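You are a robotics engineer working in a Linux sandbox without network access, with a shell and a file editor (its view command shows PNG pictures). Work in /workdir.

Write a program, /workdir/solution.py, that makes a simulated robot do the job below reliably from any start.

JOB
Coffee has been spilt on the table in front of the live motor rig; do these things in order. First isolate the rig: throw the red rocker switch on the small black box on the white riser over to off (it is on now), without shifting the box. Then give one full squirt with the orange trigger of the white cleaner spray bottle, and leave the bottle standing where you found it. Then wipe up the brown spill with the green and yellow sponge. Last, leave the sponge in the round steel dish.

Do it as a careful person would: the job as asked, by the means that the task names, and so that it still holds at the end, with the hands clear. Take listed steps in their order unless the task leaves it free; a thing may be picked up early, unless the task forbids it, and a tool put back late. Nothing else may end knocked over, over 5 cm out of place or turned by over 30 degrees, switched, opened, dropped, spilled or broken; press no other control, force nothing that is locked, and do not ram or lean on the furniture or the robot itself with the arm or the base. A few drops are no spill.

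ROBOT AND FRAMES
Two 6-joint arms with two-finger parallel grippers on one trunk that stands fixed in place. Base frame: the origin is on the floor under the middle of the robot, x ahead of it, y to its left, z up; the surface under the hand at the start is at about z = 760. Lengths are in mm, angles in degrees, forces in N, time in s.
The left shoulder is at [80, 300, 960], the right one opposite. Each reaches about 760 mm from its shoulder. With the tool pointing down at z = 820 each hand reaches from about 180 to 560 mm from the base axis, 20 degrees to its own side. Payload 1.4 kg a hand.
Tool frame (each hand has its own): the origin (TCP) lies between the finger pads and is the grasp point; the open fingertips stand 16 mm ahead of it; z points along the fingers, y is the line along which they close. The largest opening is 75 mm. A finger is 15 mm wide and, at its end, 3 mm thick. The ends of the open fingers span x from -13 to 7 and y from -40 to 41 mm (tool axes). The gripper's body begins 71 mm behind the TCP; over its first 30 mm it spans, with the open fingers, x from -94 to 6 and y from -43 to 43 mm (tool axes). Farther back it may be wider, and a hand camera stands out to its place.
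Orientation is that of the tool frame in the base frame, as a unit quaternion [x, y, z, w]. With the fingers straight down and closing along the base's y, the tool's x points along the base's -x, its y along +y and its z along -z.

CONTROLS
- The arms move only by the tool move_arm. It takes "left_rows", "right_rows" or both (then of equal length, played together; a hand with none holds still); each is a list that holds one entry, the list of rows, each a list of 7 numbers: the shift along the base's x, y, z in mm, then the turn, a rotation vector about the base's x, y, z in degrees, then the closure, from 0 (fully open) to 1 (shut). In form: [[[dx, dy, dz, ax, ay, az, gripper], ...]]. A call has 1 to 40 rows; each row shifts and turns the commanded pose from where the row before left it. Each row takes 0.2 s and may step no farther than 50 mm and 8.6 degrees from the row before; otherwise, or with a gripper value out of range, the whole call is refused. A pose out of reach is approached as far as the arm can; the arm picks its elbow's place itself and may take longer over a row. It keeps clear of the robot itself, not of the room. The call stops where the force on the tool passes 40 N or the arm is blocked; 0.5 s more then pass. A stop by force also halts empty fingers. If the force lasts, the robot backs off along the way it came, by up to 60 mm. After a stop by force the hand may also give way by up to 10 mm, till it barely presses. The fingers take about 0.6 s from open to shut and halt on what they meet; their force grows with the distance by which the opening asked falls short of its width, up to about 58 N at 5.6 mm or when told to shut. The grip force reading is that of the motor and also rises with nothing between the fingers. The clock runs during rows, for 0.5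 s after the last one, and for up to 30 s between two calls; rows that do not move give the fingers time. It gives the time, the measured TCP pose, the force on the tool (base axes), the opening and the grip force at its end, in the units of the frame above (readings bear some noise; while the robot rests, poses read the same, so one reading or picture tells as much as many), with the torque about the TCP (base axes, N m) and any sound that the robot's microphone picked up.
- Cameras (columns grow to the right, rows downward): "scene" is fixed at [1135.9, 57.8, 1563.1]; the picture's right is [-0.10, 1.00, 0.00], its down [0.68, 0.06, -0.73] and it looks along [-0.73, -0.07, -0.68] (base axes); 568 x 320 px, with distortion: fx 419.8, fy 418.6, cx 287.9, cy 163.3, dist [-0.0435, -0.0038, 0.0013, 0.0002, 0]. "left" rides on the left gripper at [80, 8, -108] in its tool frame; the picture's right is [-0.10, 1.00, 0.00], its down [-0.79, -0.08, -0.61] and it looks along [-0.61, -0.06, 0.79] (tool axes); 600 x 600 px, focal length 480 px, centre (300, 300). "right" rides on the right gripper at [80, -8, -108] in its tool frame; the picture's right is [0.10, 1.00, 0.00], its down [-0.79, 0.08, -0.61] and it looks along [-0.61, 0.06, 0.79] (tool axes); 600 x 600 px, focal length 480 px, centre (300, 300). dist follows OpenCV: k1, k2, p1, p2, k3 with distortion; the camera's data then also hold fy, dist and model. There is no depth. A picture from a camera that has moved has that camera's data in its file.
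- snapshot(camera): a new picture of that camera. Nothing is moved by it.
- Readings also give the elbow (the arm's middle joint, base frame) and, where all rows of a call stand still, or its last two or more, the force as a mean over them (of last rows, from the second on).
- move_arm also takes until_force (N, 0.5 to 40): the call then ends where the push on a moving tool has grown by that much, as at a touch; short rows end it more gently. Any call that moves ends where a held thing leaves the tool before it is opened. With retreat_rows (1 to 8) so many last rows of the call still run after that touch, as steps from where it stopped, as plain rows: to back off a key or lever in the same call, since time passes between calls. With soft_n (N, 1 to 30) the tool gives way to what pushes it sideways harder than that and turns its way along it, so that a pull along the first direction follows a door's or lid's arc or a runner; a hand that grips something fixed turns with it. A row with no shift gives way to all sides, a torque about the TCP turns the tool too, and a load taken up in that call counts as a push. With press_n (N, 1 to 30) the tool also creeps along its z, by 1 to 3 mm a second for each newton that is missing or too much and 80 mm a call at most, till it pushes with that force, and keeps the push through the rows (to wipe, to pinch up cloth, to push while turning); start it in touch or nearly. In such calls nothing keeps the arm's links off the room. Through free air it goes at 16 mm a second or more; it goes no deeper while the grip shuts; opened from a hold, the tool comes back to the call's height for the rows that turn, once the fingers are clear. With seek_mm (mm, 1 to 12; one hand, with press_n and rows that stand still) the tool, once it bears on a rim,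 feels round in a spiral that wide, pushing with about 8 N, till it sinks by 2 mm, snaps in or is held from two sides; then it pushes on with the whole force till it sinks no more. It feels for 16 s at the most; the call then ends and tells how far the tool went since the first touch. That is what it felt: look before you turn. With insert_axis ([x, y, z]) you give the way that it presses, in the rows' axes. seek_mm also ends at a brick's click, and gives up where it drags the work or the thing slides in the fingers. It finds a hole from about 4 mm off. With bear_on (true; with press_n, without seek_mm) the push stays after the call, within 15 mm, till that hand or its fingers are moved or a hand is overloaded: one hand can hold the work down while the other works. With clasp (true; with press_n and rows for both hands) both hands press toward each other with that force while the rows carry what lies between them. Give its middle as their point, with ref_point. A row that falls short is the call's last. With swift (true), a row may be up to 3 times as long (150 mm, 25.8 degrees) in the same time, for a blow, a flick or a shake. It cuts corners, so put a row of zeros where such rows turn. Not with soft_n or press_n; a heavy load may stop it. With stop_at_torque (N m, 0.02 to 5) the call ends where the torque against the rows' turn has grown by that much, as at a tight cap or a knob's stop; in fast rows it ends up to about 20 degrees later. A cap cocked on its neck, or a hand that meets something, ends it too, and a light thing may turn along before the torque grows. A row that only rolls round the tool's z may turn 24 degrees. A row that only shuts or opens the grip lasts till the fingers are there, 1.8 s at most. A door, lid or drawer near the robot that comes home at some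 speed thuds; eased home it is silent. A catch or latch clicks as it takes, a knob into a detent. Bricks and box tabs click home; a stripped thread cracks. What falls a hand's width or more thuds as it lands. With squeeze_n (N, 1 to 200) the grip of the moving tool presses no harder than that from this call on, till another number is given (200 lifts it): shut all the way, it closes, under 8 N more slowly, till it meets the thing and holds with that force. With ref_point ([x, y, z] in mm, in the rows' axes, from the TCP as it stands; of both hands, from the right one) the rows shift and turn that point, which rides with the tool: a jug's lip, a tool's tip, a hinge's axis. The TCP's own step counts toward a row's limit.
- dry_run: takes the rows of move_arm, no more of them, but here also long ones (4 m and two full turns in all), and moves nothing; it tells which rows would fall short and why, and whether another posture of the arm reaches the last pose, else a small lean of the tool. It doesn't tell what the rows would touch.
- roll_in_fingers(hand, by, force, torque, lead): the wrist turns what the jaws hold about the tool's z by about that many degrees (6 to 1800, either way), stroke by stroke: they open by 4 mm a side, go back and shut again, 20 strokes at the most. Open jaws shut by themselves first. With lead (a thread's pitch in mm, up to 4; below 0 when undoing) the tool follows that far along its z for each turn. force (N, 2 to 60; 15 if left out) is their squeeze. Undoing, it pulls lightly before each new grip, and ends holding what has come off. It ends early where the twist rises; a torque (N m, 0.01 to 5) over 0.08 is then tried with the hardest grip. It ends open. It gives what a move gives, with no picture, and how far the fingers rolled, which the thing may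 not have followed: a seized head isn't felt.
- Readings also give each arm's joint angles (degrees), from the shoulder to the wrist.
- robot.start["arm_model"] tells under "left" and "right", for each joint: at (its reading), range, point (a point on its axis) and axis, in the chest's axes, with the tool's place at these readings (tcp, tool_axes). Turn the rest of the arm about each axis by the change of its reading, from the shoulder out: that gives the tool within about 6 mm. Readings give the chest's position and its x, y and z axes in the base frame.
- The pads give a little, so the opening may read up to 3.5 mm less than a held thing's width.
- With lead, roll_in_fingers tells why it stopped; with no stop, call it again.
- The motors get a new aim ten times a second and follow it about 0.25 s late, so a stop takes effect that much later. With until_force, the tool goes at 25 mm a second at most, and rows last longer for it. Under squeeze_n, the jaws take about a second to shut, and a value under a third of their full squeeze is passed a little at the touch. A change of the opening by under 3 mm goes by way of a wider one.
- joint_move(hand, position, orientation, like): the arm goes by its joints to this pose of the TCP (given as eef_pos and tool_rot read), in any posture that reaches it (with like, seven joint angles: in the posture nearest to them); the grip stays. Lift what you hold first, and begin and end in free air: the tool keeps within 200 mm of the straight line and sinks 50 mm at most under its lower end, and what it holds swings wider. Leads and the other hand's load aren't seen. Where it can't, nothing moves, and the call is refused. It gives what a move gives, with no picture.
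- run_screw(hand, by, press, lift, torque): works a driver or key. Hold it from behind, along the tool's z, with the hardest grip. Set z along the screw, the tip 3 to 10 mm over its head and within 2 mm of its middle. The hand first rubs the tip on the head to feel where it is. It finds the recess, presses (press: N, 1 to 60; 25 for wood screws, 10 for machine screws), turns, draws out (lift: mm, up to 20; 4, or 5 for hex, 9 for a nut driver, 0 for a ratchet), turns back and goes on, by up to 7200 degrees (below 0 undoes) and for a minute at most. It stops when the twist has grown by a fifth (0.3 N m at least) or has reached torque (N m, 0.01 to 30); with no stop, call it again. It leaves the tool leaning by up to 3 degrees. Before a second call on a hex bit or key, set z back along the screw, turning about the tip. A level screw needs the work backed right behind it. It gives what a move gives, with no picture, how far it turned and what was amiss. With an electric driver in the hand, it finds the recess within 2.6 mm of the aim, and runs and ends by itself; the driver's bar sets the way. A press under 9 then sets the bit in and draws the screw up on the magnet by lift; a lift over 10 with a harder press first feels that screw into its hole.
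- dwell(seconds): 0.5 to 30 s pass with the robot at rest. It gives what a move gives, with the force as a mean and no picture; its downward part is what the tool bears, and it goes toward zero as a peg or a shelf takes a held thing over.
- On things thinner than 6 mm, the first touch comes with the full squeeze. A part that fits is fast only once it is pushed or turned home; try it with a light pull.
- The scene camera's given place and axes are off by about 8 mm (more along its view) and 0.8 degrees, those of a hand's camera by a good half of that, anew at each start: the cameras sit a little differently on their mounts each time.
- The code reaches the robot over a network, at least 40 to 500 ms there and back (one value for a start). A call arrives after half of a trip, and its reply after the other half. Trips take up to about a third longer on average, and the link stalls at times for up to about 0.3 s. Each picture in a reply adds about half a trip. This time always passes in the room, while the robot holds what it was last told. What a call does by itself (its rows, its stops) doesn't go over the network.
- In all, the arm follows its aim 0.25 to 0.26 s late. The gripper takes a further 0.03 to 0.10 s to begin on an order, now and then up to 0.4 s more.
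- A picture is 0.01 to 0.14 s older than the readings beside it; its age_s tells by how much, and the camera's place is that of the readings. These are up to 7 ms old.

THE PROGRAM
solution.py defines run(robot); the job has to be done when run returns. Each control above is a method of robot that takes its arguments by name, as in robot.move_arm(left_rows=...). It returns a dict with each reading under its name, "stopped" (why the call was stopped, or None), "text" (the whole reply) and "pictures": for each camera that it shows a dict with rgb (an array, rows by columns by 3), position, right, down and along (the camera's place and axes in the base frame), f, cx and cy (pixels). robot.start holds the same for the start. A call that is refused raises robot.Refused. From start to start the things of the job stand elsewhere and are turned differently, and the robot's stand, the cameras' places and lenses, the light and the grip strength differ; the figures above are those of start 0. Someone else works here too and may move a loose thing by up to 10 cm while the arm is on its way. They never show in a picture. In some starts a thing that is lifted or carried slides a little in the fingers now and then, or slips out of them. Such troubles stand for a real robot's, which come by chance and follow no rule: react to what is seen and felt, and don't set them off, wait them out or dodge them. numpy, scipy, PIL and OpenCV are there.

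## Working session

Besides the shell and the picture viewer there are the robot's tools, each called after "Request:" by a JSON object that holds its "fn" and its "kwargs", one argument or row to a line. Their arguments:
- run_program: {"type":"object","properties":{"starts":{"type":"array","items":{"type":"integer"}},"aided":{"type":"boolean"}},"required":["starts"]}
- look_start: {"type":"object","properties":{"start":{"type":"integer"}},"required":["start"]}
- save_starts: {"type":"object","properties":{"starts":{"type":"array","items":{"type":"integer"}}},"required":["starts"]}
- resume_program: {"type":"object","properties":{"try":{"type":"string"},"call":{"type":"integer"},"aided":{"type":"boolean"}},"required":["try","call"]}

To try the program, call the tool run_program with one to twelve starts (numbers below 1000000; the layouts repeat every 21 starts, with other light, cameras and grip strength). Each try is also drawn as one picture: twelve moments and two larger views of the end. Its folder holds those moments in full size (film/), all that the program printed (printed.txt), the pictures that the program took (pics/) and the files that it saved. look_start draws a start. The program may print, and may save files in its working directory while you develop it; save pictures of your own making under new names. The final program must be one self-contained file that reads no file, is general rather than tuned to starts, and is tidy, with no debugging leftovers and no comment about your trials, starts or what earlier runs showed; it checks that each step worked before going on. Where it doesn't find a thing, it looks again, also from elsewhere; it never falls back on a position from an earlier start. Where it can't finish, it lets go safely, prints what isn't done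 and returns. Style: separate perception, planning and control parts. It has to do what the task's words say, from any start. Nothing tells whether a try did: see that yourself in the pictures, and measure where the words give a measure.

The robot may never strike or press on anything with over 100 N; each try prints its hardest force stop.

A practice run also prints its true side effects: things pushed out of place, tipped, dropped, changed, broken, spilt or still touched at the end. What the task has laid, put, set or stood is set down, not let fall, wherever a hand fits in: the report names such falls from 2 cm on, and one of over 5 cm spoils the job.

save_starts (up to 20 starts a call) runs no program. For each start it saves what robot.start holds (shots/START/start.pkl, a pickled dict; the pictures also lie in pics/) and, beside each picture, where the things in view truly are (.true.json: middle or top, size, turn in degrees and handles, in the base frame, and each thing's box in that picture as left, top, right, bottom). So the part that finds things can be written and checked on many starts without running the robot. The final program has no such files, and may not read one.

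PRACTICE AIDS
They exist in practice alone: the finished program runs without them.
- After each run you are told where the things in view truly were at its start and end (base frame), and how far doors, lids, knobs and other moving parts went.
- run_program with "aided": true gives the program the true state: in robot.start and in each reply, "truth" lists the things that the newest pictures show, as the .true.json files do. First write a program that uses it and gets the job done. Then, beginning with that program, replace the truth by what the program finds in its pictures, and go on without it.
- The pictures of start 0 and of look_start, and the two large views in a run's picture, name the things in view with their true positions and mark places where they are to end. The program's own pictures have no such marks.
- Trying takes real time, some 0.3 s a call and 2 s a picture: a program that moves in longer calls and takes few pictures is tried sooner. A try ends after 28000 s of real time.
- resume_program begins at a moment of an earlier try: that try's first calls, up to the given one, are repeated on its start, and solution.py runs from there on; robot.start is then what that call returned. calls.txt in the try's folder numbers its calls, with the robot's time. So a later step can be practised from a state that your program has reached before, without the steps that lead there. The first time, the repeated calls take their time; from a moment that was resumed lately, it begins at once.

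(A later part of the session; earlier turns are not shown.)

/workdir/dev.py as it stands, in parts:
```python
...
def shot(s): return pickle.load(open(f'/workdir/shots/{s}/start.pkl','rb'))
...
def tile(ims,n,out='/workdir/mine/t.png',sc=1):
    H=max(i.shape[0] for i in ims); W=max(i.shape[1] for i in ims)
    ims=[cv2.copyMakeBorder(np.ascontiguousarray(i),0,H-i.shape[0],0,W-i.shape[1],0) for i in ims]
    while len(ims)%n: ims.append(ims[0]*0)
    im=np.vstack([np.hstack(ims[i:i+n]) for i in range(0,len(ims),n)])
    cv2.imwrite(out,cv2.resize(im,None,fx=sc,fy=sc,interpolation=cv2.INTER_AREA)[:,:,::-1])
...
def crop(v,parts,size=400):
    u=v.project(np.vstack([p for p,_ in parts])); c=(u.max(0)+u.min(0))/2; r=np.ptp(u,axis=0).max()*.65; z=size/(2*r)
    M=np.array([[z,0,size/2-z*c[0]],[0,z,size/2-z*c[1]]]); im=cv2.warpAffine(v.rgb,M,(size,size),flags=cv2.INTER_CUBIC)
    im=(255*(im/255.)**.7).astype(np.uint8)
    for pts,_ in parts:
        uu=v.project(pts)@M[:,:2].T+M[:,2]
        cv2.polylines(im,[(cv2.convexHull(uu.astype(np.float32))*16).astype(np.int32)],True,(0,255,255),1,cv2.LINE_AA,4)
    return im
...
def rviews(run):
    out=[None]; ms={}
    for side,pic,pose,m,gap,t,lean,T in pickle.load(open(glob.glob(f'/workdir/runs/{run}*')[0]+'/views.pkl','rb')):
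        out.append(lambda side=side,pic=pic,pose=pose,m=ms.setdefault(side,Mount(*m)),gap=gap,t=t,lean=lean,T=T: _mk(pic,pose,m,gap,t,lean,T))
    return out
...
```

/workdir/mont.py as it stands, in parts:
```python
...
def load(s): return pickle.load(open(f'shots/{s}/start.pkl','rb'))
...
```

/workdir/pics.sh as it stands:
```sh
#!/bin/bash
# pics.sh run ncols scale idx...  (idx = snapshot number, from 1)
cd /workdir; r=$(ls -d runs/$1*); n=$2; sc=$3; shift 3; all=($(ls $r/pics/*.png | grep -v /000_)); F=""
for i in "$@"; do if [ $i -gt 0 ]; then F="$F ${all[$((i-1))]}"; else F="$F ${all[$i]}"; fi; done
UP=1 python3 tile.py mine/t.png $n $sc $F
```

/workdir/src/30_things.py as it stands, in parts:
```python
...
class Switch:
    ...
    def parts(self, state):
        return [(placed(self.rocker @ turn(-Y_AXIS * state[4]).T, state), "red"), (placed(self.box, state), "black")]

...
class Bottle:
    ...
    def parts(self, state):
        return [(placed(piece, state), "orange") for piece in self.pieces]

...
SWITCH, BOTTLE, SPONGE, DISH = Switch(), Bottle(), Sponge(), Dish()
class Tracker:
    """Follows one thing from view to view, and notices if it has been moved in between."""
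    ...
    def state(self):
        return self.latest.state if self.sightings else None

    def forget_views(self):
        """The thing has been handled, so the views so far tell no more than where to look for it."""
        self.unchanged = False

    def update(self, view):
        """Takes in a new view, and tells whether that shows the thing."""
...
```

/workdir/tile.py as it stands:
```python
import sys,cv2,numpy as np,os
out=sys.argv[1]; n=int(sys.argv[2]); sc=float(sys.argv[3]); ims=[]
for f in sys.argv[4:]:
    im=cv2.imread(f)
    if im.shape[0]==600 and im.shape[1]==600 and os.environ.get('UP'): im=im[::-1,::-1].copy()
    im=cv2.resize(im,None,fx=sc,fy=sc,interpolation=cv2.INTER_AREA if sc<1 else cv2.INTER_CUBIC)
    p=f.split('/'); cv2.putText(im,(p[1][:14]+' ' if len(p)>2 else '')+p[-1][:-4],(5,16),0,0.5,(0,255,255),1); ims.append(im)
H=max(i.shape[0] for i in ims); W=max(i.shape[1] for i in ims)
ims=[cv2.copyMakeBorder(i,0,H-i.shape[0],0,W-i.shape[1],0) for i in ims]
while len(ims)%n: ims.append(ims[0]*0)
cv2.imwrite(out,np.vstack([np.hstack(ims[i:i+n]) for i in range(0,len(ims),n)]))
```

```bash
cd /workdir && cat src/40_reach*; cat dbg.py
```

```text
# ======================================================================================
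# Planning: what the arms can reach, and what is in their way
# ======================================================================================

FINGERS_DOWN = np.diag([-1.0, 1.0, -1.0])
# Joint stiffness in N mm per radian, from the shoulder to the wrist.
STIFFNESS = np.array([80.0, 80.0, 80.0, 10.0, 10.0, 10.0]) * 1000.0
# Balls (x, y, z, radius) that cover the gripper's body and its camera, in the tool frame.
HAND_BALLS = np.array([*[(x, y, -92.0, 24.0) for x in (-72.0, -44.0, -16.0) for y in (-24.0, 24.0)],
                       (-44.0, 0.0, -125.0, 36.0), (30.0, 0.0, -118.0, 22.0), (84.0, 0.0, -114.0, 32.0)])
# Balls that cover one finger, with y counted outward from its pad.
FINGER_BALLS = np.array([(0.0, 1.0, 10.0, 6.0), (-8.0, 2.0, -10.0, 12.0), (-8.0, 4.0, -40.0, 15.0),
                         (-30.0, 4.0, -42.0, 15.0)])


@dataclass
class Pose:
    place: np.ndarray
    rot: np.ndarray

    def shifted(self, shift):
        return Pose(self.place + shift, self.rot)

    def point(self, in_tool):
        return self.place + np.asarray(in_tool, float) @ self.rot.T

    def on(self, state):
        """This pose, given in a thing's own frame, in the room."""
        return Pose(placed(self.place, state), turn(UP * state[3]) @ self.rot)

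    def toward(self, other, share):
        return Pose(self.place + share * (other.place - self.place),
                    turn(share * rotvec_of(other.rot @ self.rot.T)) @ self.rot)

    def steps_to(self, other, shift, swing):
        """The number of steps of at most this shift and swing that lead to the other pose."""
        return int(np.ceil(max(np.linalg.norm(other.place - self.place) / shift,
                               np.linalg.norm(rotvec_of(other.rot @ self.rot.T)) / swing, 1.0)))


def facing(yaw, tilt, cant=0.0):
    """Fingers tilted from straight down toward this yaw, and canted sideways; they close across the yaw."""
    return turn(UP * yaw) @ turn(X_AXIS * cant) @ turn(-Y_AXIS * tilt) @ FINGERS_DOWN


class Chain:
    """One arm's kinematics, worked for many postures at once."""

    def __init__(self, start, side):
        self.side = side
        model = start["arm_model"][side]
        self.live = [k for k, axis in enumerate(model["axis"]) if np.linalg.norm(axis) > 0.5]
        chest, origin = np.array(start["chest axes"], float), np.array(start["chest position"], float)
        self.at = np.array(model["at"], float)[self.live]
        self.low, self.high = np.array(model["range"], float)[self.live].T
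        self.points = np.array(model["point"], float)[self.live] @ chest + origin
        axes = np.array(model["axis"], float)[self.live] @ chest
        self.axes = axes / np.linalg.norm(axes, axis=1, keepdims=True)
        self.tcp = np.array(model["tcp"], float) @ chest + origin
        self.rot = Rotation.from_matrix((np.array(model["tool_axes"], float) @ chest).T).as_matrix()
        self.shoulder = self.points[0]

    def bearing(self, place):
        return yaw_of(np.asarray(place)[:3] - self.shoulder)

    def forward(self, angles):
        """The tool's places and turns, and the joints' points and axes, at these postures."""
        rot, shift = np.tile(np.eye(3), (len(angles), 1, 1)), np.zeros((len(angles), 3))
        points, axes = [], []
        for point, axis, change in zip(self.points, self.axes, (angles - self.at).T):
            points.append(rot @ point + shift)
            axes.append(rot @ axis)
            rot = rot @ Rotation.from_rotvec(np.outer(change, axis), degrees=True).as_matrix()
            shift = points[-1] - rot @ point
        return rot @ self.tcp + shift, rot @ self.rot, np.stack(points, axis=1), np.stack(axes, axis=1)

    def solve(self, poses):
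        """Postures for these poses, and the degrees each keeps from the joints' limits (below 0: out of reach)."""
        places, rots = np.array([pose.place for pose in poses]), np.array([pose.rot for pose in poses])
        angles = np.tile(self.at, (len(poses), 1))
        for _ in range(40):
            place, rot, points, axes = self.forward(angles)
            miss = np.c_[places - place, 200.0 * Rotation.from_matrix(rots @ rot.transpose(0, 2, 1)).as_rotvec()]
            slope = np.concatenate([np.cross(axes, place[:, None] - points), 200.0 * axes], axis=2)
            normal = slope @ slope.transpose(0, 2, 1) + 200.0 * np.eye(len(self.at))
            change = np.degrees(np.linalg.solve(normal, slope @ miss[:, :, None])[:, :, 0])
            change /= np.maximum(np.abs(change).max(axis=1, keepdims=True) / 15.0, 1.0)
            angles = np.clip(angles + change, self.low, self.high)
        spare = np.minimum(angles - self.low, self.high - angles).min(axis=1)
        # With the elbow nearly straight, small moves of the tool set the arm swaying.
        spare = np.minimum(spare, 0.5 * (angles[:, 2] - 24.0))
        miss = np.linalg.norm(miss, axis=1)
        return angles, np.where(miss < 1.0, spare, np.minimum(spare, 0.0) - miss)

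    def give(self, pose):
        """How many mm the soft joints let the tool give way for each N on it (a matrix)."""
        place, _, points, axes = self.forward(self.solve([pose])[0])
        slope = np.cross(axes[0], place - points[0])
        return slope.T @ (slope / STIFFNESS[:, None])

    def balls(self, angles, gap):
        """Middles (posture, ball, xyz) and radii of balls that cover the forearm and the hand."""
        place, rot, points, _ = self.forward(angles)
        hand = np.vstack([HAND_BALLS, *[np.c_[on_finger(FINGER_BALLS[:, :3], sign, gap), FINGER_BALLS[:, 3]]
                                        for sign in (-1, 1)]])
        forearm = [points[:, 2] + share * (points[:, 3] - points[:, 2]) for share in np.linspace(0.2, 1.0, 6)]
        links = np.stack([*forearm, points[:, 4], (points[:, 3] + points[:, 5]) / 2], axis=1)
        middles = np.concatenate([links, place[:, None] + hand[:, :3] @ rot.transpose(0, 2, 1)], axis=1)
        return middles, np.r_[np.full(links.shape[1], 38.0), hand[:, 3]]

    def outline(self, posture):
        """The room that the robot's own guard keeps free round this arm."""
        middles, radii = self.balls(posture[None], FULL_GAP)
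        return Balls(middles[0], radii + 55.0)


@dataclass
class Block:
    """An upright slab with rounded corners, which the arms keep off."""
    middle: np.ndarray
    yaw: float
    length: float
    width: float
    radius: float
    bottom: float
    top: float

    def distance(self, points):
        local = (points - self.middle) @ turn(UP * self.yaw)
        beyond = np.abs(local[..., :2]) - [self.length / 2 - self.radius, self.width / 2 - self.radius]
        beside = np.linalg.norm(np.maximum(beyond, 0.0), axis=-1) + np.minimum(beyond.max(axis=-1), 0.0) - self.radius
        above = np.maximum(points[..., 2] - self.top, self.bottom - points[..., 2])
        outside = np.hypot(np.maximum(beside, 0.0), np.maximum(above, 0.0))
        return outside + np.minimum(np.maximum(beside, above), 0.0)


@dataclass
class Balls:
    """The other arm, as something to keep off."""
    middles: np.ndarray
    radii: np.ndarray

    def distance(self, points):
        return (cdist(points.reshape(-1, 3), self.middles) - self.radii).min(axis=1).reshape(points.shape[:-1])


def rig_block(switch, front, top):
    """Part of what the switch box stands on or before, from `front` mm behind the box and up to `top` mm over it."""
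    place = switch[:3]
    away = yaw_of(place) + wrap(switch[3] + 90.0 - yaw_of(place), 180.0)
    middle = place + (front + 200.0) * heading(away) - 90.0 * heading(away + 90.0)
    return Block(middle, away, 400.0, 600.0, 0.0, TABLE_Z, place[2] + top)


def riser_block(switch):
    return rig_block(switch, -50.0, -20.0)


def blocks_of(thing, state):
    """The room that a thing takes up; that of the switch takes in the riser."""
    place, yaw = state[:3], state[3]
    if thing is BOTTLE:
        return [Block(place, yaw, 111.0, 58.0, 25.0, TABLE_Z, TABLE_Z + 150.0),
                Block(place, yaw, 66.0, 44.0, 22.0, TABLE_Z, TABLE_Z + 185.0),
                Block(place + 9.0 * heading(yaw), yaw, 100.0, 34.0, 10.0, thing.level - 20.0, thing.level + 52.0)]
    if thing is SWITCH:
        return [Block(place, yaw, 70.0, 32.0, 4.0, TABLE_Z, place[2] + 6.0), riser_block(state)]
    if thing is DISH:
        return [Block(place, 0.0, 2 * thing.radius, 2 * thing.radius, thing.radius, TABLE_Z, thing.level)]
    return [Block(place, yaw, thing.length, thing.width, 8.0, TABLE_Z, thing.level)]


def trunk_blocks(chains):
    """The robot's own trunk, the bar that its arms stand on, and their shoulders."""
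    return [Block(np.zeros(3), 0.0, 180.0, 600.0, 0.0, 0.0, 1020.0),
            Block(np.zeros(3), 0.0, 274.0, 760.0, 0.0, 0.0, 855.0),
            *[Block(chain.shoulder, 0.0, 120.0, 120.0, 60.0, 0.0, 1020.0) for chain in chains]]


@dataclass
class Space:
    """One arm, with its tool's lean, among the things in its way. `load` lists balls of what it holds."""
    chain: Chain
    lean: np.ndarray
    blocks: list
    gap: float = FULL_GAP
    load: np.ndarray = field(default_factory=lambda: np.zeros((0, 4)))

    def margins(self, poses):
        """For each pose, the degrees left to the joints' limits and the mm left to the nearest block."""
        upright = turn(-self.lean)
        angles, spare = self.chain.solve([Pose(pose.place, upright @ pose.rot) for pose in poses])
        middles, radii = self.chain.balls(angles, self.gap)
        middles = np.concatenate([middles, np.array([pose.point(self.load[:, :3]) for pose in poses])], axis=1)
        radii = np.r_[radii, self.load[:, 3]]
        return spare, np.min([(block.distance(middles) - radii).min(axis=1) for block in self.blocks], axis=0)

    def least_margins(self, plans):
        """The least of both margins over each plan, which is a list of poses."""
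        starts = np.cumsum([0] + [len(plan) for plan in plans[:-1]])
        return [np.minimum.reduceat(each, starts) for each in self.margins([pose for plan in plans for pose in plan])]

    def ease(self, plans):
        """For each plan: 1 if it has reach and room to spare, below 0 if it lacks either."""
        spare, room = self.least_margins(plans)
        return np.minimum(np.minimum(spare / 14.0, room / 35.0), 1.0)

    def route(self, start, goal):
        """Poses that lead to the goal: straight, or drawn up and back where something is in the way."""
        def aside(pose, up, back):
            return pose.shifted(up * UP - back * heading(self.chain.bearing(pose.place)))

        def room_along(routes):
            spare, room = self.least_margins(
                [[a.toward(b, share) for a, b in zip([start] + route, route)
                  for share in np.linspace(0.0, 1.0, a.steps_to(b, 30.0, 12.0) + 1)[1:]] for route in routes])
            return np.minimum(room, enough) + 5.0 * np.minimum(spare, 0.0)

        enough = min(28.0, *self.margins([start, goal])[1]) - 2.0
        if room_along([[goal]])[0] >= enough:
            return [goal]
        routes, costs = [[goal]], [0.0]
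        for up, back in product((0.0, 50.0, 110.0), (-50.0, 0.0, 70.0, 150.0)):
            for vias in ([start.toward(goal, 0.5)], [start], [goal], [start, goal]):
                routes.append([aside(via, up, back) for via in vias] + [goal])
                costs.append(2.0 + len(vias) + (up + abs(back)) / 50.0)
        room = room_along(routes)
        best = int(np.argmax(room - costs))
        if room[best] < min(enough, 0.0) - 5.0:
            raise Blocked("there is no clear way for the arm")
        return routes[best]


# ---- development logging (not part of the final program) ----
import pickle as _pickle, traceback as _tb, time as _time
np.set_printoptions(precision=1, suppress=True, linewidth=200)
_MOVES=[]; _LOG=[]; _T={}; _WAS={}; _OUT=open('trace.txt','w')
def _p(*a): print(*a,file=_OUT); _OUT.flush()
class _Spy:
    def __init__(s,r): s.r=r; s.start=r.start; s.Refused=r.Refused; s.n=0
    def _note(s,rep,kind,kw):
        s.n+=1; _LOG.append((kind,rep))
        for t in rep.get('truth',[]): _T[t['name']]=t
    def move_arm(s,**kw):
        h='left' if 'left_rows' in kw else 'right'; rows=np.array(kw[h+'_rows'][0])
        who='<'.join(f.name for f in [f for f in _tb.extract_stack()[::-1] if f.name not in ('move_arm','_call','send','follow','run','<module>')][:2])
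        try: rep=s.r.move_arm(**kw)
        except s.Refused as e: _p('REFUSED',who,e); raise
        s._note(rep,'move',kw); _MOVES.append((s.n,h,who,rows,{k:v for k,v in rep.items() if k not in('pictures','truth')}))
        extra={k:v for k,v in rep.items() if not k.startswith(('left_','right_','chest','left j','right j')) and k not in('t','text','truth','pictures') and v is not None}
        tr=''
        for n,t in _T.items():
            if n in ('red motor switch','kitchen cleaner spray trigger','kitchen cleaner spray','sponge','steel parts dish','black switch box'):
                now=t['now'] if 'now' in t else [int(x) for x in t['centre']]+([int(t['yaw'])] if 'yaw' in t else [])
                if _WAS.get(n,now)!=now: tr+=f" {n.split()[-1]}={now}".replace(', ',',')
                _WAS[n]=now
        _p(f"{s.n} t{rep['t']:.0f} {h[0]} {who} n{len(rows)} d{rows[:,:3].sum(0)} -> {np.array(rep[h+'_eef_pos'])} F{np.array(rep[h+'_wrist_force']).round()} gap {rep[h+'_finger_gap']}/{rep[h+'_grip_force']}{tr}",extra or '')
        return rep
    def snapshot(s,**kw):
        rep=s.r.snapshot(**kw); s._note(rep,'snap',kw); _p(f"{s.n} snap {kw['camera']} #{sum(k=='snap' for k,_ in _LOG)}"); return rep
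    def __getattr__(s,k): return getattr(s.r,k)
_upd=Tracker.update
def _update(self,view):
    ok=_upd(self,view); n={'switch':'red motor switch','bottle':'kitchen cleaner spray','sponge':'sponge','dish':'steel parts dish'}[self.thing.name]
    r=self.sightings[-1] if ok else None
    _p('   ',self.thing.name,*((r.state,f'sup {r.support:.2f} whole {r.whole:.2f} n{len(self.sightings)} lean',r.lean) if ok else ('NOT SEEN',)),*(('true',_T[n]['centre'],_T[n].get('now',_T[n].get('yaw',''))) if n in _T else ()))
    return ok
Tracker.update=_update
_VIEWS=[]; _look=Arm.look
def _lk(self):
    v=_look(self); _VIEWS.append((self.side,_LOG[-1][1]['pictures'][self.side],self._read_pose(),(self.mount.place,self.mount.axes),self.gap,self.held_tilt,self.lean.copy(),dict(_T))); return v
Arm.look=_lk
_sl=stain_left
def stain_left(*a):
    r=_sl(*a); _p('    stain',r); return r
_li=lies_in_dish
def lies_in_dish(sponge,dish):
    tcp=dish.view.tcp; _p('    sponge-dish',tcp + turn(dish.lean) @ turn(sponge.lean).T @ (sponge.state[:3] - tcp)-dish.state[:3]); return _li(sponge,dish)
_ci=Room.close_in
def _cl(self,thing,mp,arms,n):
    def mp2(arm):
        p=mp(arm); _p('    plan',thing.name,p.side,f'score {p.score:.2f} tilt {p.tilt}'); return p
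    return _ci(self,thing,mp2,arms,n)
Room.close_in=_cl
_lg=Job.let_go
def _lg2(self):
    _p('!! let_go',_tb.format_exc().strip().split('\n')[-1]); _lg(self)
Job.let_go=_lg2
_fs=Job.find_sponge_again
def _fs2(self):
    _p('!! slipped'); _fs(self)
Job.find_sponge_again=_fs2
_run=run
def run(robot):
    try: _run(_Spy(robot))
    except Exception: _p(_tb.format_exc()); print(_tb.format_exc()[-600:])
    finally: _pickle.dump(_VIEWS,open('views.pkl','wb')); _pickle.dump(({k:v for k,v in robot.start.items() if k!='pictures'},_MOVES),open('moves.pkl','wb'))
```

```bash
cd /workdir && ls runs/029_start3017 runs/029_start3017/pics | head -60; cut -c1-220 runs/029_start3017/trace.txt | head -90
```

```text
runs/029_start3017:
calls.txt
film
film.png
moves.pkl
pics
printed.txt
solution.py
trace.txt
views.pkl

runs/029_start3017/pics:
000_left.json
000_left.png
000_right.json
000_right.png
000_scene.json
000_scene.png
006_right.json
006_right.png
013_left.json
013_left.png
016_left.json
016_left.png
019_left.json
019_left.png
028_left.json
028_left.png
039_left.json
039_left.png
047_left.json
047_left.png
067_left.json
067_left.png
071_left.json
071_left.png
080_left.json
080_left.png
090_left.json
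090_left.png
097_left.json
097_left.png
119_left.json
119_left.png
124_left.json
124_left.png
132_left.json
132_left.png
141_left.json
141_left.png
148_left.json
148_left.png
172_left.json
172_left.png
177_left.json
177_left.png
185_left.json
185_left.png
194_left.json
194_left.png
1 t3 l withdraw<isolate_rig n11 d[-185.1  128.6  114.4] -> [211.9 428.2 999.6] F[-2. -3. -4.] gap 75.2/0.1 
2 t6 r withdraw<isolate_rig n11 d[-184.3 -127.2  115.7] -> [ 210.9 -428.5  999.6] F[1. 0. 1.] gap 75.0/0.2 
3 t8 r travel<views_round n9 d[ 99.1 208.6  70.4] -> [ 312.3 -222.3 1071. ] F[1. 1. 2.] gap 75.0/0.0 
4 t9 r rest<look n1 d[0. 0. 0.] -> [ 312.3 -222.2 1071. ] F[-1.  0.  1.] gap 75.0/0.1 
5 snap right #1
    bottle [ 515.3 -195.9  979.6  102. ] sup 0.66 whole 1.00 n1 lean [-4.5  0.6 -0.1]
    switch [650.9 -19.2 886.4  82.    6.9] sup 0.77 whole 1.00 n1 lean [-3.  -0.1  0. ]
    plan switch left score 0.74 tilt 60
    plan switch right score 0.73 tilt 55
6 t12 r travel<park n9 d[ -99.2 -206.3  -71. ] -> [ 213.  -425.6 1000.4] F[-2.  4. -4.] gap 75.0/0.0 
7 t16 l travel<close_in n15 d[ 336.9 -392.5  -44.4] -> [546.1  39.6 956.2] F[-7.  3. -2.] gap 75.2/0.1 
8 t17 l rest<look n1 d[0. 0. 0.] -> [547.7  37.5 957.5] F[-4.  2. -0.] gap 75.2/0.1 
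9 t18 l rest<look n1 d[0. 0. 0.] -> [547.8  37.5 957.5] F[-5.  2.  0.] gap 75.2/0.1 
10 snap left #2
    switch [628.4  -7.9 882.2  61.4   6.5] sup 0.47 whole 1.00 n1 lean [-0.6 -0.7  0. ]
    plan switch left score 0.79 tilt 55
    plan switch right score 0.79 tilt 50
11 t19 l travel<close_in n1 d[-16.    6.9   3.6] -> [532.4  44.9 946.4] F[ 1. -0. -3.] gap 75.2/0.2 
12 t20 l rest<look n1 d[0. 0. 0.] -> [532.5  44.8 946.4] F[ 1.  0. -3.] gap 75.2/0.0 
13 snap left #3
    switch [624.6 -10.7 879.8  87.6   9.1] sup 0.69 whole 1.00 n1 lean [-0.4  2.1 -0. ]
    plan switch left score 0.84 tilt 50
    plan switch right score 0.77 tilt 50
14 t22 l travel<close_in n1 d[ 1.6 -5.7 21.5] -> [535.   37.9 977.1] F[-6.  4. -2.] gap 75.2/0.1 
15 t22 l rest<look n1 d[0. 0. 0.] -> [535.   37.8 977.5] F[-3.  2. -1.] gap 75.2/0.0 
16 snap left #4
    switch [624.2  -9.4 879.3  88.1   9.1] sup 0.76 whole 1.00 n2 lean [-0.2  2.2  0.1]
17 t24 l glide<close_in n4 d[  7.6  -3.4 -15. ] -> [540.1  37.  965.2] F[-5.  3.  0.] gap 75.2/0.0 
18 t26 l glide<close_in n4 d[11.9 -7.6 -7.8] -> [553.9  27.1 960.3] F[-0.  2.  0.] gap 75.2/0.1 
19 t27 l glide<close_in n3 d[ 7.5 -2.8 -7.9] -> [559.9  23.9 951.5] F[-6.  4. -0.] gap 75.2/0.1 
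20 t28 l glide<close_in n3 d[10.9 -4.6 -4.1] -> [571.5  19.2 949.2] F[-7.  4. -2.] gap 75.2/0.0 
21 t30 l glide<close_in n3 d[ 8.7 -5.  -6.8] -> [581.3  12.9 942.7] F[-6.  4. -1.] gap 75.2/0.0 
22 t31 l rest<look n1 d[0. 0. 0.] -> [581.3  12.9 942.8] F[-6.  3. -1.] gap 75.2/0.0 
23 snap left #5
    switch [625.5  -1.4 880.7  93.2   9.6] sup 0.62 whole 1.00 n3 lean [-0.   1.7  3. ]
24 t37 l grip<press_rocker n8 d[0. 0. 0.] -> [581.8  12.8 942.5] F[-5.  2.  0.] gap 0.1/0.0 
25 t38 l glide<press_rocker n3 d[ 5.2  3.9 -2.6] -> [586.8  16.  940.6] F[-3.  2.  1.] gap 0.1/0.1 
26 t40 l glide<press_rocker n4 d[ 7.7 -0.9 -4.6] -> [593.7  15.5 936.3] F[-11.   5.  -2.] gap 0.1/0.0 
27 t41 l glide<press_rocker n4 d[ 8.3 -1.9 -4.1] -> [603.2  14.2 931.4] F[-7.  4. -1.] gap 0.1/0.1 
28 t42 l glide<press_rocker n3 d[ 6.3 -2.2 -3. ] -> [609.9  12.5 929.9] F[-7.  4. -1.] gap 0.1/0.1 
29 t44 l glide<press_rocker n4 d[ 7.1 -2.  -5.3] -> [616.3   8.6 925.3] F[-8.  5. -2.] gap 0.1/0.2 
30 t45 l rest<look n1 d[0. 0. 0.] -> [617.    9.3 925.1] F[-6.  4. -1.] gap 0.1/0.0 
31 t46 l rest<look n1 d[0. 0. 0.] -> [617.    9.3 925.1] F[-7.  3. -1.] gap 0.1/0.1 
32 snap left #6
    switch [627.3  -0.8 880.9  93.9   9.7] sup 0.71 whole 1.00 n4 lean [-0.2  1.7  4.1]
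33 t48 l glide<press_rocker n4 d[ 1.7  1.8 -4. ] -> [617.7  11.1 921. ] F[-5.  2. -1.] gap 0.1/0.1 
34 t49 l glide<press_rocker n3 d[ 1.  -0.  -3.7] -> [619.4  11.4 919.5] F[-4.  1.  1.] gap 0.1/0.1 
35 t51 l glide<press_rocker n5 d[-0.7 -0.3 -5.9] -> [620.4  10.8 914.3] F[ 2. -0.  2.] gap 0.1/0.0 
36 t52 l glide<press_rocker n4 d[-1.7  0.3 -4.5] -> [618.6  11.3 908.8] F[1. 0. 1.] gap 0.1/0.0 
37 t53 l rest<look n1 d[0. 0. 0.] -> [618.6  11.3 908.7] F[-2.  0.  1.] gap 0.1/0.0 
38 snap left #7
    switch [626.8  -1.2 881.   93.2  10.2] sup 0.65 whole 1.00 n4 lean [0.1 1.4 3.2]
39 t54 l shift<push_down n1 d[-0.3 -0.4 -5.9] -> [618.7  11.4 905.7] F[ 1. -1.  2.] gap 0.1/0.1 
40 t55 l shift<push_down n1 d[-3.1  0.9 -6.4] -> [617.2  11.2 896.4] F[ 4. -1.  2.] gap 0.1/0.0 
41 t56 l shift<push_down n1 d[-2.1  1.1 -6.4] -> [621.2  10.6 895.7] F[ 7. -4.  3.] gap 0.1/0.2 
42 t57 l shift<push_down n2 d[-5.2  1.6 -6.4] -> [619.7  10.9 895.5] F[ 9. -4.  3.] gap 0.1/0.0 
43 t58 l shift<push_down n1 d[-4.4  1.5 -6.4] -> [617.3  10.6 895. ] F[ 6. -3.  4.] gap 0.1/0.1 
44 t59 l shift<push_down n1 d[-2.9  1.8 -6.4] -> [617.6  10.6 894.5] F[ 6. -3.  4.] gap 0.1/0.1 
45 t60 l shift<push_down n1 d[-3.2  1.8 -6.4] -> [616.9  10.8 894.1] F[ 2. -0.  4.] gap 0.1/0.1 
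46 t61 l shift<push_down n1 d[-2.9  1.8 -6.4] -> [618.6  10.3 893.9] F[ 6. -3.  4.] gap 0.1/0.1 
47 t62 l shift<push_down n2 d[-4.3  2.2 -6.4] -> [615.9  12.  893.3] F[ 5. -2.  4.] gap 0.1/0.1 
48 t63 l shift<push_down n1 d[-2.5  1.1 -6.4] -> [617.   10.9 892.8] F[ 4. -1.  5.] gap 0.1/0.1 
49 t64 l shift<push_down n1 d[-3.5  1.9 -6.4] -> [616.5  11.  892.1] F[ 4. -1.  7.] gap 0.1/0.1 
50 t66 l shift<push_down n6 d[ 34.4 -15.2  79.8] -> [618.4  12.7 916.7] F[-8.  3.  0.] gap 0.1/0.0 
51 t67 l settle<press_rocker n3 d[-37.6   5.7  27.3] -> [583.9  17.8 934.9] F[ 7. -3. -0.] gap 0.1/0.0 
52 t68 l settle<press_rocker n1 d[-3.1  0.6  9.1] -> [578.4  19.4 939.5] F[ 4. -2. -1.] gap 0.1/0.2 
53 t71 l grip<press_rocker n8 d[0. 0. 0.] -> [578.   19.6 939.4] F[ 5. -2.  0.] gap 74.7/0.0 
54 t72 l rest<look n1 d[0. 0. 0.] -> [578.   19.6 939.4] F[ 5. -2. -1.] gap 74.7/0.0 
55 snap left #8
    switch [624.7  -4.3 882.3  93.6  10.3] sup 0.63 whole 1.00 n1 lean [-0.   1.3  1.9]
56 t73 l isolate_rig<_run_code n2 d[-48.5  16.1  31.1] -> [532.7  33.  974.4] F[ 5. -3. -0.] gap 74.7/0.0 
    plan switch left score 0.84 tilt 50
    plan switch right score 0.80 tilt 50
57 t74 l travel<close_in n1 d[ 1.1 11.7 -3.9] -> [530.1  44.1 967.1] F[ 5. -3.  1.] gap 74.7/0.0 
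58 t75 l rest<look n1 d[0. 0. 0.] -> [530.1  44.2 967. ] F[ 4. -2.  0.] gap 74.7/0.0 
59 snap left #9
    switch [626.7  -6.9 882.2  90.2   9. ] sup 0.70 whole 1.00 n2 lean [-0.6  1.5  0.5]
60 t77 l glide<close_in n4 d[17.9 -2.4 -1.7] -> [546.9  43.1 976. ] F[-5.  2. -3.] gap 74.7/0.1 
61 t78 l glide<close_in n5 d[ 10.1  -6.9 -15.7] -> [555.8  36.8 959.4] F[-5.  3. -1.] gap 74.7/0.0 
62 t80 l glide<close_in n3 d[10.3 -6.2 -4.1] -> [567.8  31.3 957.4] F[-9.  5. -2.] gap 74.7/0.1 
63 t81 l glide<close_in n3 d[ 7.4 -6.3 -7.2] -> [575.9  25.5 950.5] F[-8.  5. -1.] gap 74.7/0.1 
64 t82 l glide<close_in n3 d[ 8.3 -6.2 -5.3] -> [585.2  18.3 946.3] F[-8.  5. -1.] gap 74.7/0.0 
65 t83 l rest<look n1 d[0. 0. 0.] -> [585.2  18.3 946.5] F[-3.  3. -1.] gap 74.7/0.1 
66 snap left #10
    switch [624.6  -3.7 882.3  91.4   9.6] sup 0.79 whole 1.00 n3 lean [-0.4  1.4  0.7]
67 t89 l grip<press_rocker n8 d[0. 0. 0.] -> [585.3  18.5 946.3] F[-3.  1. -0.] gap 0.1/0.0 
68 t90 l glide<press_rocker n2 d[ 3.3  0.7 -4.8] -> [586.2  19.2 944.4] F[-1.  1.  1.] gap 0.1/0.1 
69 t92 l glide<press_rocker n4 d[ 9.4 -2.5 -6.7] -> [595.4  15.3 935.2] F[-2.  1.  0.] gap 0.1/0.0 
70 t93 l glide<press_rocker n3 d[ 7.3 -1.1 -1.4] -> [602.6  13.2 933.7] F[-9.  3. -2.] gap 0.1/0.1 
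71 t94 l glide<press_rocker n3 d[ 7.2 -1.4 -3.7] -> [609.8  12.9 929.7] F[-7.  4. -1.] gap 0.1/0.1 
```

```bash
cd /workdir && cat dev.py; ./pics.sh 029_start3017 3 1 5 6 7 11 12 13; cat runs/029_start3017/printed.txt
```

```text
import glob,pickle,json,sys
exec(''.join(open(f).read() for f in sorted(glob.glob('/workdir/src/*.py'))))
np.set_printoptions(precision=1,suppress=True,linewidth=200)
def rpose(d,h): return np.array(d[h+'_eef_pos'],float),Rotation.from_quat(d[h+'_tool_rot']).as_matrix()
def shot(s): return pickle.load(open(f'/workdir/shots/{s}/start.pkl','rb'))
def truth(s): return {t['name']:t for t in json.load(open(f'/workdir/shots/{s}/pics/000_scene.true.json'))['things']}
def xviews(run,h,start):
    s,l=pickle.load(open(glob.glob(f'/workdir/runs/{run}*/log.pkl')[0],'rb')); d0=shot(start)
    m=calibrate_mount(View(d0['pictures'][h],rpose(d0,h))); out=[]; d=dict(s)
    for e in l:
        d={**d,**e[1]}
        if h in e[1].get('pictures',{}) and e[0]!='start': out.append(View(e[1]['pictures'][h],rpose(d,h),m,d[h+'_finger_gap']))
    return out
def tile(ims,n,out='/workdir/mine/t.png',sc=1):
    H=max(i.shape[0] for i in ims); W=max(i.shape[1] for i in ims)
    ims=[cv2.copyMakeBorder(np.ascontiguousarray(i),0,H-i.shape[0],0,W-i.shape[1],0) for i in ims]
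    while len(ims)%n: ims.append(ims[0]*0)
    im=np.vstack([np.hstack(ims[i:i+n]) for i in range(0,len(ims),n)])
    cv2.imwrite(out,cv2.resize(im,None,fx=sc,fy=sc,interpolation=cv2.INTER_AREA)[:,:,::-1])
def draw(v,parts,im=None,z=1):
    im=cv2.resize(v.rgb,None,fx=z,fy=z,interpolation=cv2.INTER_CUBIC) if im is None else im
    for pts,c in parts:
        u=(v.project(pts)+.5)*z-.5
        cv2.polylines(im,[(cv2.convexHull(u.astype(np.float32))*16).astype(np.int32)],True,(0,255,255),1,cv2.LINE_AA,4)
    return im
def crop(v,parts,size=400):
    u=v.project(np.vstack([p for p,_ in parts])); c=(u.max(0)+u.min(0))/2; r=np.ptp(u,axis=0).max()*.65; z=size/(2*r)
    M=np.array([[z,0,size/2-z*c[0]],[0,z,size/2-z*c[1]]]); im=cv2.warpAffine(v.rgb,M,(size,size),flags=cv2.INTER_CUBIC)
    im=(255*(im/255.)**.7).astype(np.uint8)
    for pts,_ in parts:
        uu=v.project(pts)@M[:,:2].T+M[:,2]
        cv2.polylines(im,[(cv2.convexHull(uu.astype(np.float32))*16).astype(np.int32)],True,(0,255,255),1,cv2.LINE_AA,4)
    return im
def aim_lean(v,X,u):
    a=v.rays([u])[0]; a/=np.linalg.norm(a); b=X-v.eye; b/=np.linalg.norm(b); v.lean=v.lean+np.degrees(np.cross(a,b))
def blob_near(v,colour,X,minarea=60):
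    m=cv2.morphologyEx(((v.colours.match[colour]*v.clear)>.5).astype(np.uint8),cv2.MORPH_OPEN,np.ones((7,7),np.uint8)); n,lab,st,c=cv2.connectedComponentsWithStats(m)
    u=v.project(X)[0]; k=[i for i in range(1,n) if st[i,4]>minarea]; return c[min(k,key=lambda i:np.linalg.norm(c[i]-u))]

def held_pts(t): return None if t is None else sponge_bounds(t)
def rviews(run):
    out=[None]; ms={}
    for side,pic,pose,m,gap,t,lean,T in pickle.load(open(glob.glob(f'/workdir/runs/{run}*')[0]+'/views.pkl','rb')):
        out.append(lambda side=side,pic=pic,pose=pose,m=ms.setdefault(side,Mount(*m)),gap=gap,t=t,lean=lean,T=T: _mk(pic,pose,m,gap,t,lean,T))
    return out
def _mk(pic,pose,m,gap,t,lean,T):
    v=View(pic,pose,m,gap,held_pts(t)); v.lean=lean; v.T=T; v.tilt=t; return v
Stopped because the rocker doesn't go over. Not done: switching the rig off, the squirt of cleaner, wiping up the spill, leaving the sponge in the dish.
```

View /workdir/mine/t.png

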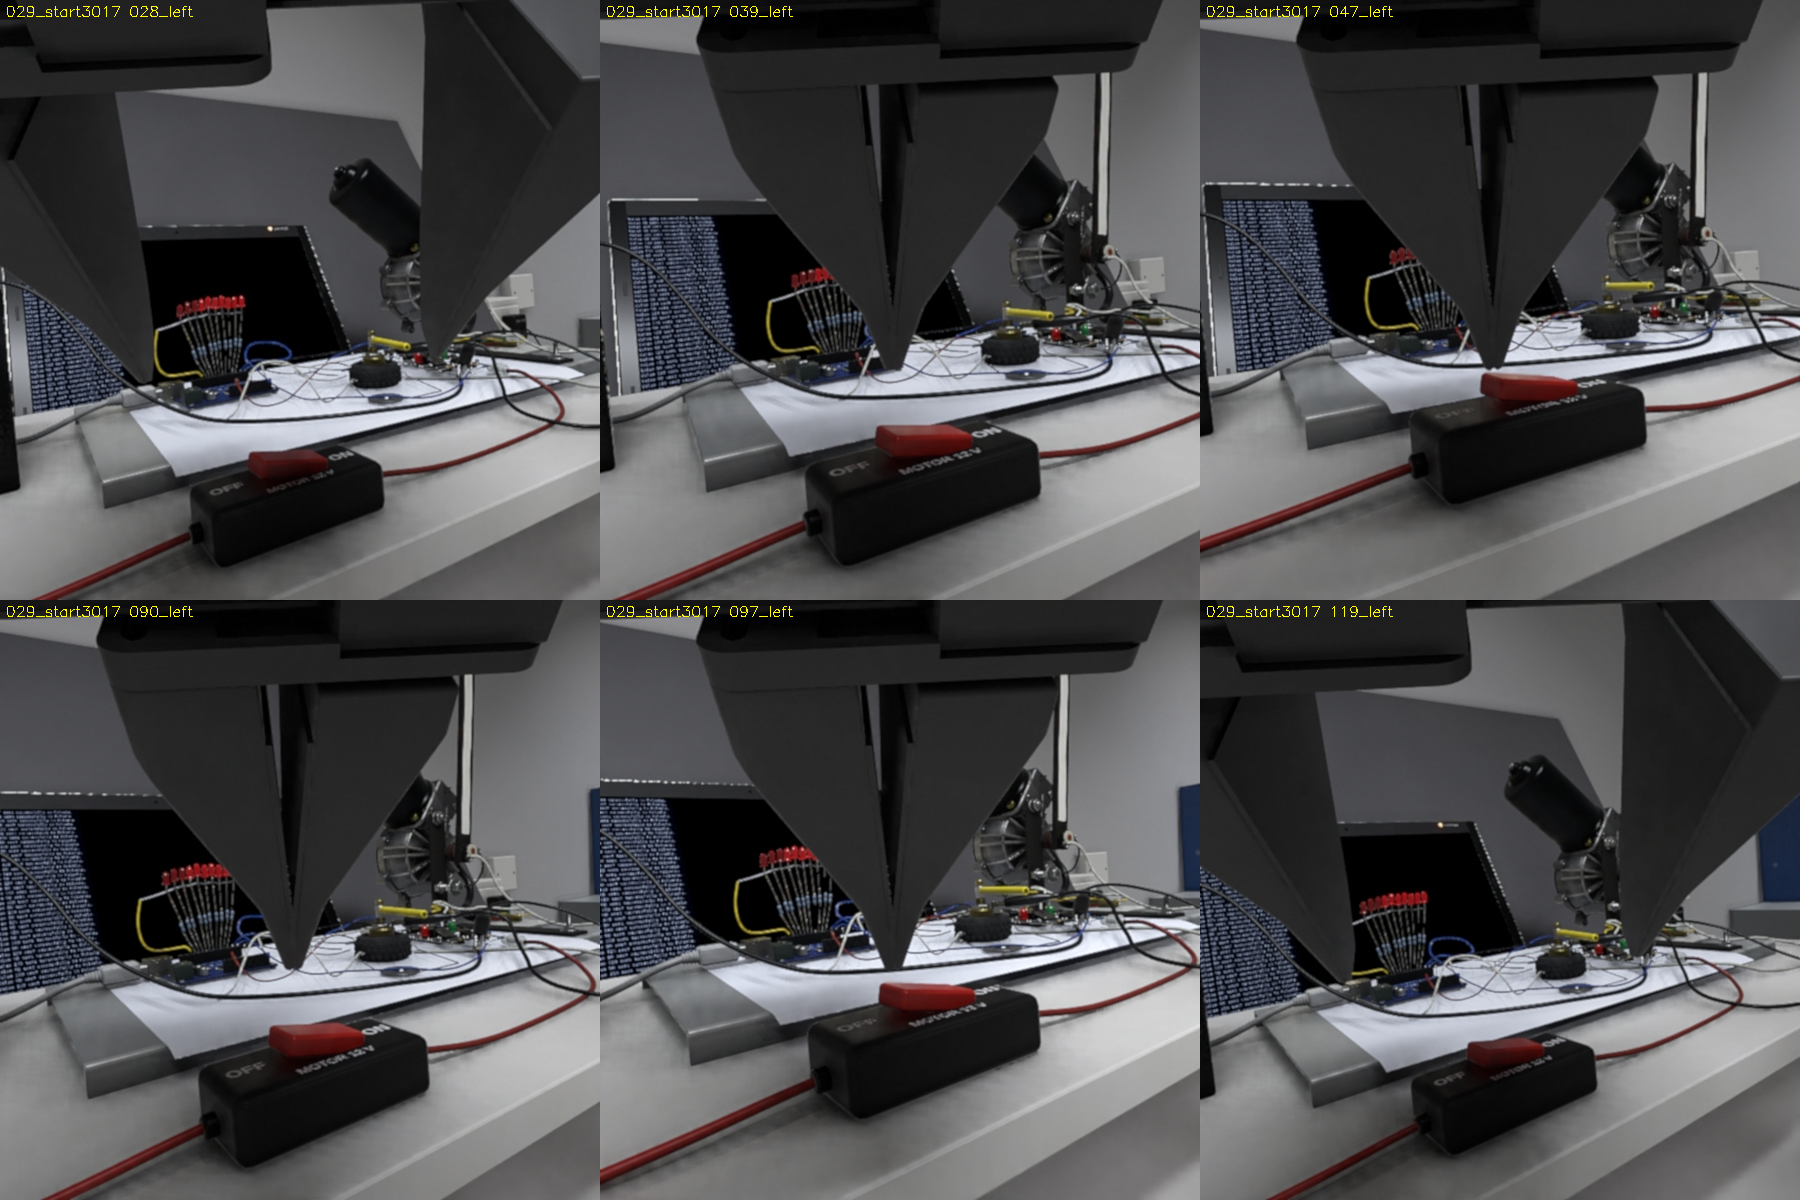

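```bash
cd /workdir && cat > t16.py <<'E'
from dev import *
V=rviews('029_start3017')
ims=[]
tr=Tracker(SWITCH,lambda *a:True)
for k in range(2,14):
    v=V[k](); ok=tr.update(v); s=tr.latest
    print(k,ok,s.state,round(s.support,2),s.lean,'dist',np.linalg.norm(s.state[:3]-v.eye).round(1))
    if k==7: tr.forget_views()
    if k in (4,5,6,7,11,12):
        ims.append(crop(v,SWITCH.parts(s.state),550))
tile(ims,3)
d=shot(14)
print(V[2]().mount)
import pickle
st,mv=pickle.load(open('runs/029_start3017/moves.pkl','rb'))
import json
print(json.load(open('runs/029_start3017/pics/000_left.json')))
E
python3 t16.py; grep -n "push_down" runs/029_start3017/trace.txt | cut -c1-170 | sed -n '13,70p'
```

```text
102:81 t106 l shift<push_down n2 d[-0.2 -0.4 -8.5] -> [622.5  12.7 909.9] F[-2.  2.  3.] gap 0.1/0.1 
103:82 t107 l shift<push_down n1 d[-4.   1.4 -6.3] -> [620.6  13.1 897.3] F[10. -6.  2.] gap 0.1/0.0 
104:83 t108 l shift<push_down n1 d[-2.7  1.1 -6.3] -> [622.6  12.3 896.5] F[ 6. -3.  2.] gap 0.1/0.0 
105:84 t108 l shift<push_down n1 d[-4.3  1.7 -6.3] -> [621.9  13.7 896.1] F[ 6. -3.  2.] gap 0.1/0.0 
106:85 t109 l shift<push_down n1 d[-4.   0.8 -6.3] -> [621.5  12.8 895.7] F[10. -5.  4.] gap 0.1/0.0 
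107:86 t110 l shift<push_down n1 d[-3.9  1.5 -6.3] -> [620.9  13.1 895.2] F[ 6. -3.  4.] gap 0.1/0.1 
108:87 t111 l shift<push_down n1 d[-3.7  1.3 -6.3] -> [618.5  13.2 894.6] F[ 6. -3.  4.] gap 0.1/0.1 
109:88 t112 l shift<push_down n1 d[-2.1  1.3 -6.3] -> [621.   12.3 894.4] F[ 7. -3.  3.] gap 0.1/0.1 
110:89 t113 l shift<push_down n1 d[-4.1  2.1 -6.3] -> [618.8  13.6 893.8] F[ 5. -2.  4.] gap 0.1/0.1 
111:90 t114 l shift<push_down n1 d[-2.7  1.2 -6.3] -> [619.3  13.  893.4] F[ 6. -2.  4.] gap 0.1/0.0 
112:91 t114 l shift<push_down n1 d[-3.2  1.7 -6.3] -> [617.7  13.4 893.1] F[ 5. -2.  5.] gap 0.1/0.0 
113:92 t115 l shift<push_down n1 d[-2.2  1.5 -6.3] -> [619.   13.5 892.6] F[ 7. -3.  5.] gap 0.1/0.0 
114:93 t116 l shift<push_down n1 d[-3.3  1.5 -6.3] -> [617.4  13.4 892.2] F[ 2. -2.  6.] gap 0.1/0.1 
115:94 t118 l shift<push_down n7 d[ 40.2 -16.6  94.5] -> [621.3  14.  924.6] F[-4.  2. -1.] gap 0.1/0.1 
153:125 t158 l shift<push_down n1 d[-0.2  0.4 -7.9] -> [620.3  12.1 904.2] F[ 1. -0.  2.] gap 0.2/6.7 
154:126 t159 l shift<push_down n1 d[-2.5  1.5 -6.4] -> [619.7  12.4 896.5] F[ 4. -2.  2.] gap 0.2/6.5 
155:127 t160 l shift<push_down n1 d[-2.2  1.3 -6.4] -> [623.6  11.  896.1] F[ 5. -4.  2.] gap 0.2/6.8 
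156:128 t161 l shift<push_down n2 d[-5.2  2.3 -6.4] -> [623.7  11.4 895.8] F[ 7. -4.  3.] gap 0.2/6.7 
157:129 t162 l shift<push_down n2 d[-5.5  2.2 -6.4] -> [620.7  11.7 895.1] F[ 6. -3.  4.] gap 0.2/6.3 
158:130 t163 l shift<push_down n1 d[-3.6  2.  -6.4] -> [619.   13.4 894.8] F[ 4. -3.  3.] gap 0.2/6.2 
159:131 t164 l shift<push_down n1 d[-2.6  0.9 -6.4] -> [619.8  12.9 894.5] F[ 6. -3.  4.] gap 0.2/6.0 
160:132 t165 l shift<push_down n1 d[-3.3  1.3 -6.4] -> [619.8  12.5 894.1] F[ 7. -4.  4.] gap 0.2/6.3 
161:133 t166 l shift<push_down n1 d[-3.5  1.7 -6.4] -> [619.5  13.5 893.2] F[ 3. -2.  6.] gap 0.2/6.4 
162:134 t166 l shift<push_down n1 d[-3.4  1.  -6.4] -> [618.7  13.2 892.9] F[ 1. -1.  6.] gap 0.2/7.0 
163:135 t167 l shift<push_down n1 d[-3.   1.3 -6.4] -> [619.2  13.6 892.4] F[ 4. -3.  7.] gap 0.2/6.8 
164:136 t168 l shift<push_down n1 d[-3.5  1.1 -6.4] -> [619.8  11.4 891.8] F[ 5. -2.  7.] gap 0.2/6.2 
165:137 t169 l shift<push_down n2 d[-4.2  2.8 -6.4] -> [619.3  12.4 891.5] F[ 4. -2.  7.] gap 0.2/5.9 
166:138 t170 l shift<push_down n1 d[-4.   2.1 -6.4] -> [618.1  12.8 891. ] F[ 3. -2.  7.] gap 0.2/6.5 
167:139 t172 l shift<push_down n1 d[-3.3  1.8 -6.4] -> [621.4  10.3 899.6] F[ 0.  0. -1.] gap 0.2/6.7 {'stopped': 'stopped in row 1 (left hand): the arm was blocked (hand
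168:140 t174 l shift<push_down n8 d[ 50.  -23.8 107. ] -> [ 665.8  -10.8 1006.5] F[-10.   4.  -3.] gap 0.2/6.8 {'stops so far': 1}
207:172 t216 l shift<push_down n1 d[ 0.6 -0.9 -4.5] -> [624.3  10.5 908.5] F[ 4. -2.  2.] gap 0.0/4.5 {'stops so far': 1}
208:173 t217 l shift<push_down n1 d[-2.5  1.  -6.4] -> [621.9  11.9 898. ] F[ 7. -2. -0.] gap 0.0/4.6 {'stops so far': 1}
209:174 t217 l shift<push_down n1 d[-0.7 -0.  -6.4] -> [623.9  10.6 897.1] F[ 8. -2.  1.] gap 0.0/5.2 {'stops so far': 1}
210:175 t218 l shift<push_down n1 d[-2.3  1.  -6.4] -> [625.5  10.3 897.1] F[10. -5.  2.] gap 0.0/5.0 {'stops so far': 1}
211:176 t219 l shift<push_down n1 d[-3.6  1.3 -6.4] -> [623.8  10.  896.7] F[12. -4.  2.] gap 0.0/4.9 {'stops so far': 1}
212:177 t220 l shift<push_down n1 d[-2.6  1.5 -6.4] -> [624.7   9.9 896.1] F[ 7. -4.  2.] gap 0.0/5.4 {'stops so far': 1}
213:178 t221 l shift<push_down n1 d[-3.4  1.7 -6.4] -> [623.6  10.5 896.1] F[ 6. -3.  2.] gap 0.0/4.6 {'stops so far': 1}
214:179 t222 l shift<push_down n1 d[-2.8  1.3 -6.4] -> [622.6  10.8 895.3] F[ 6. -3.  3.] gap 0.0/4.7 {'stops so far': 1}
215:180 t223 l shift<push_down n1 d[-2.2  1.2 -6.4] -> [623.7   9.8 894.7] F[ 5. -2.  4.] gap 0.0/4.7 {'stops so far': 1}
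216:181 t224 l shift<push_down n1 d[-3.2  1.9 -6.4] -> [623.2  10.6 894.1] F[ 5. -2.  5.] gap 0.0/4.2 {'stops so far': 1}
217:182 t224 l shift<push_down n1 d[-3.   1.5 -6.4] -> [623.1  10.3 894.1] F[ 6. -3.  4.] gap 0.0/4.6 {'stops so far': 1}
218:183 t225 l shift<push_down n1 d[-3.1  1.7 -6.4] -> [623.8  11.8 893.3] F[ 5. -2.  6.] gap 0.0/4.9 {'stops so far': 1}
219:184 t226 l shift<push_down n1 d[-3.7  0.7 -6.4] -> [623.7   9.6 892.9] F[ 6. -3.  5.] gap 0.0/4.6 {'stops so far': 1}
220:185 t227 l shift<push_down n1 d[-3.8  2.3 -6.4] -> [621.9  10.1 892.4] F[1. 0. 6.] gap 0.0/4.0 {'stops so far': 1}
221:186 t228 l shift<push_down n1 d[-2.7  2.  -6.4] -> [622.4  10.5 892. ] F[ 5. -2.  6.] gap 0.0/4.4 {'stops so far': 1}
222:187 t229 l shift<push_down n1 d[-3.3  1.8 -6.4] -> [622.7  10.3 891.3] F[ 4. -2.  6.] gap 0.0/4.8 {'stops so far': 1}
223:188 t231 l shift<push_down n8 d[ 42.4 -20.  111. ] -> [623.5  12.1 932.6] F[-11.   5.  -2.] gap 0.0/5.0 {'stops so far': 1}Traceback (most recent call last):
  File "/workdir/t16.py", line 7, in <module>
    print(k,ok,s.state,round(s.support,2),s.lean,'dist',np.linalg.norm(s.state[:3]-v.eye).round(1))
               ^^^^^^^
AttributeError: 'NoneType' object has no attribute 'state'
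```

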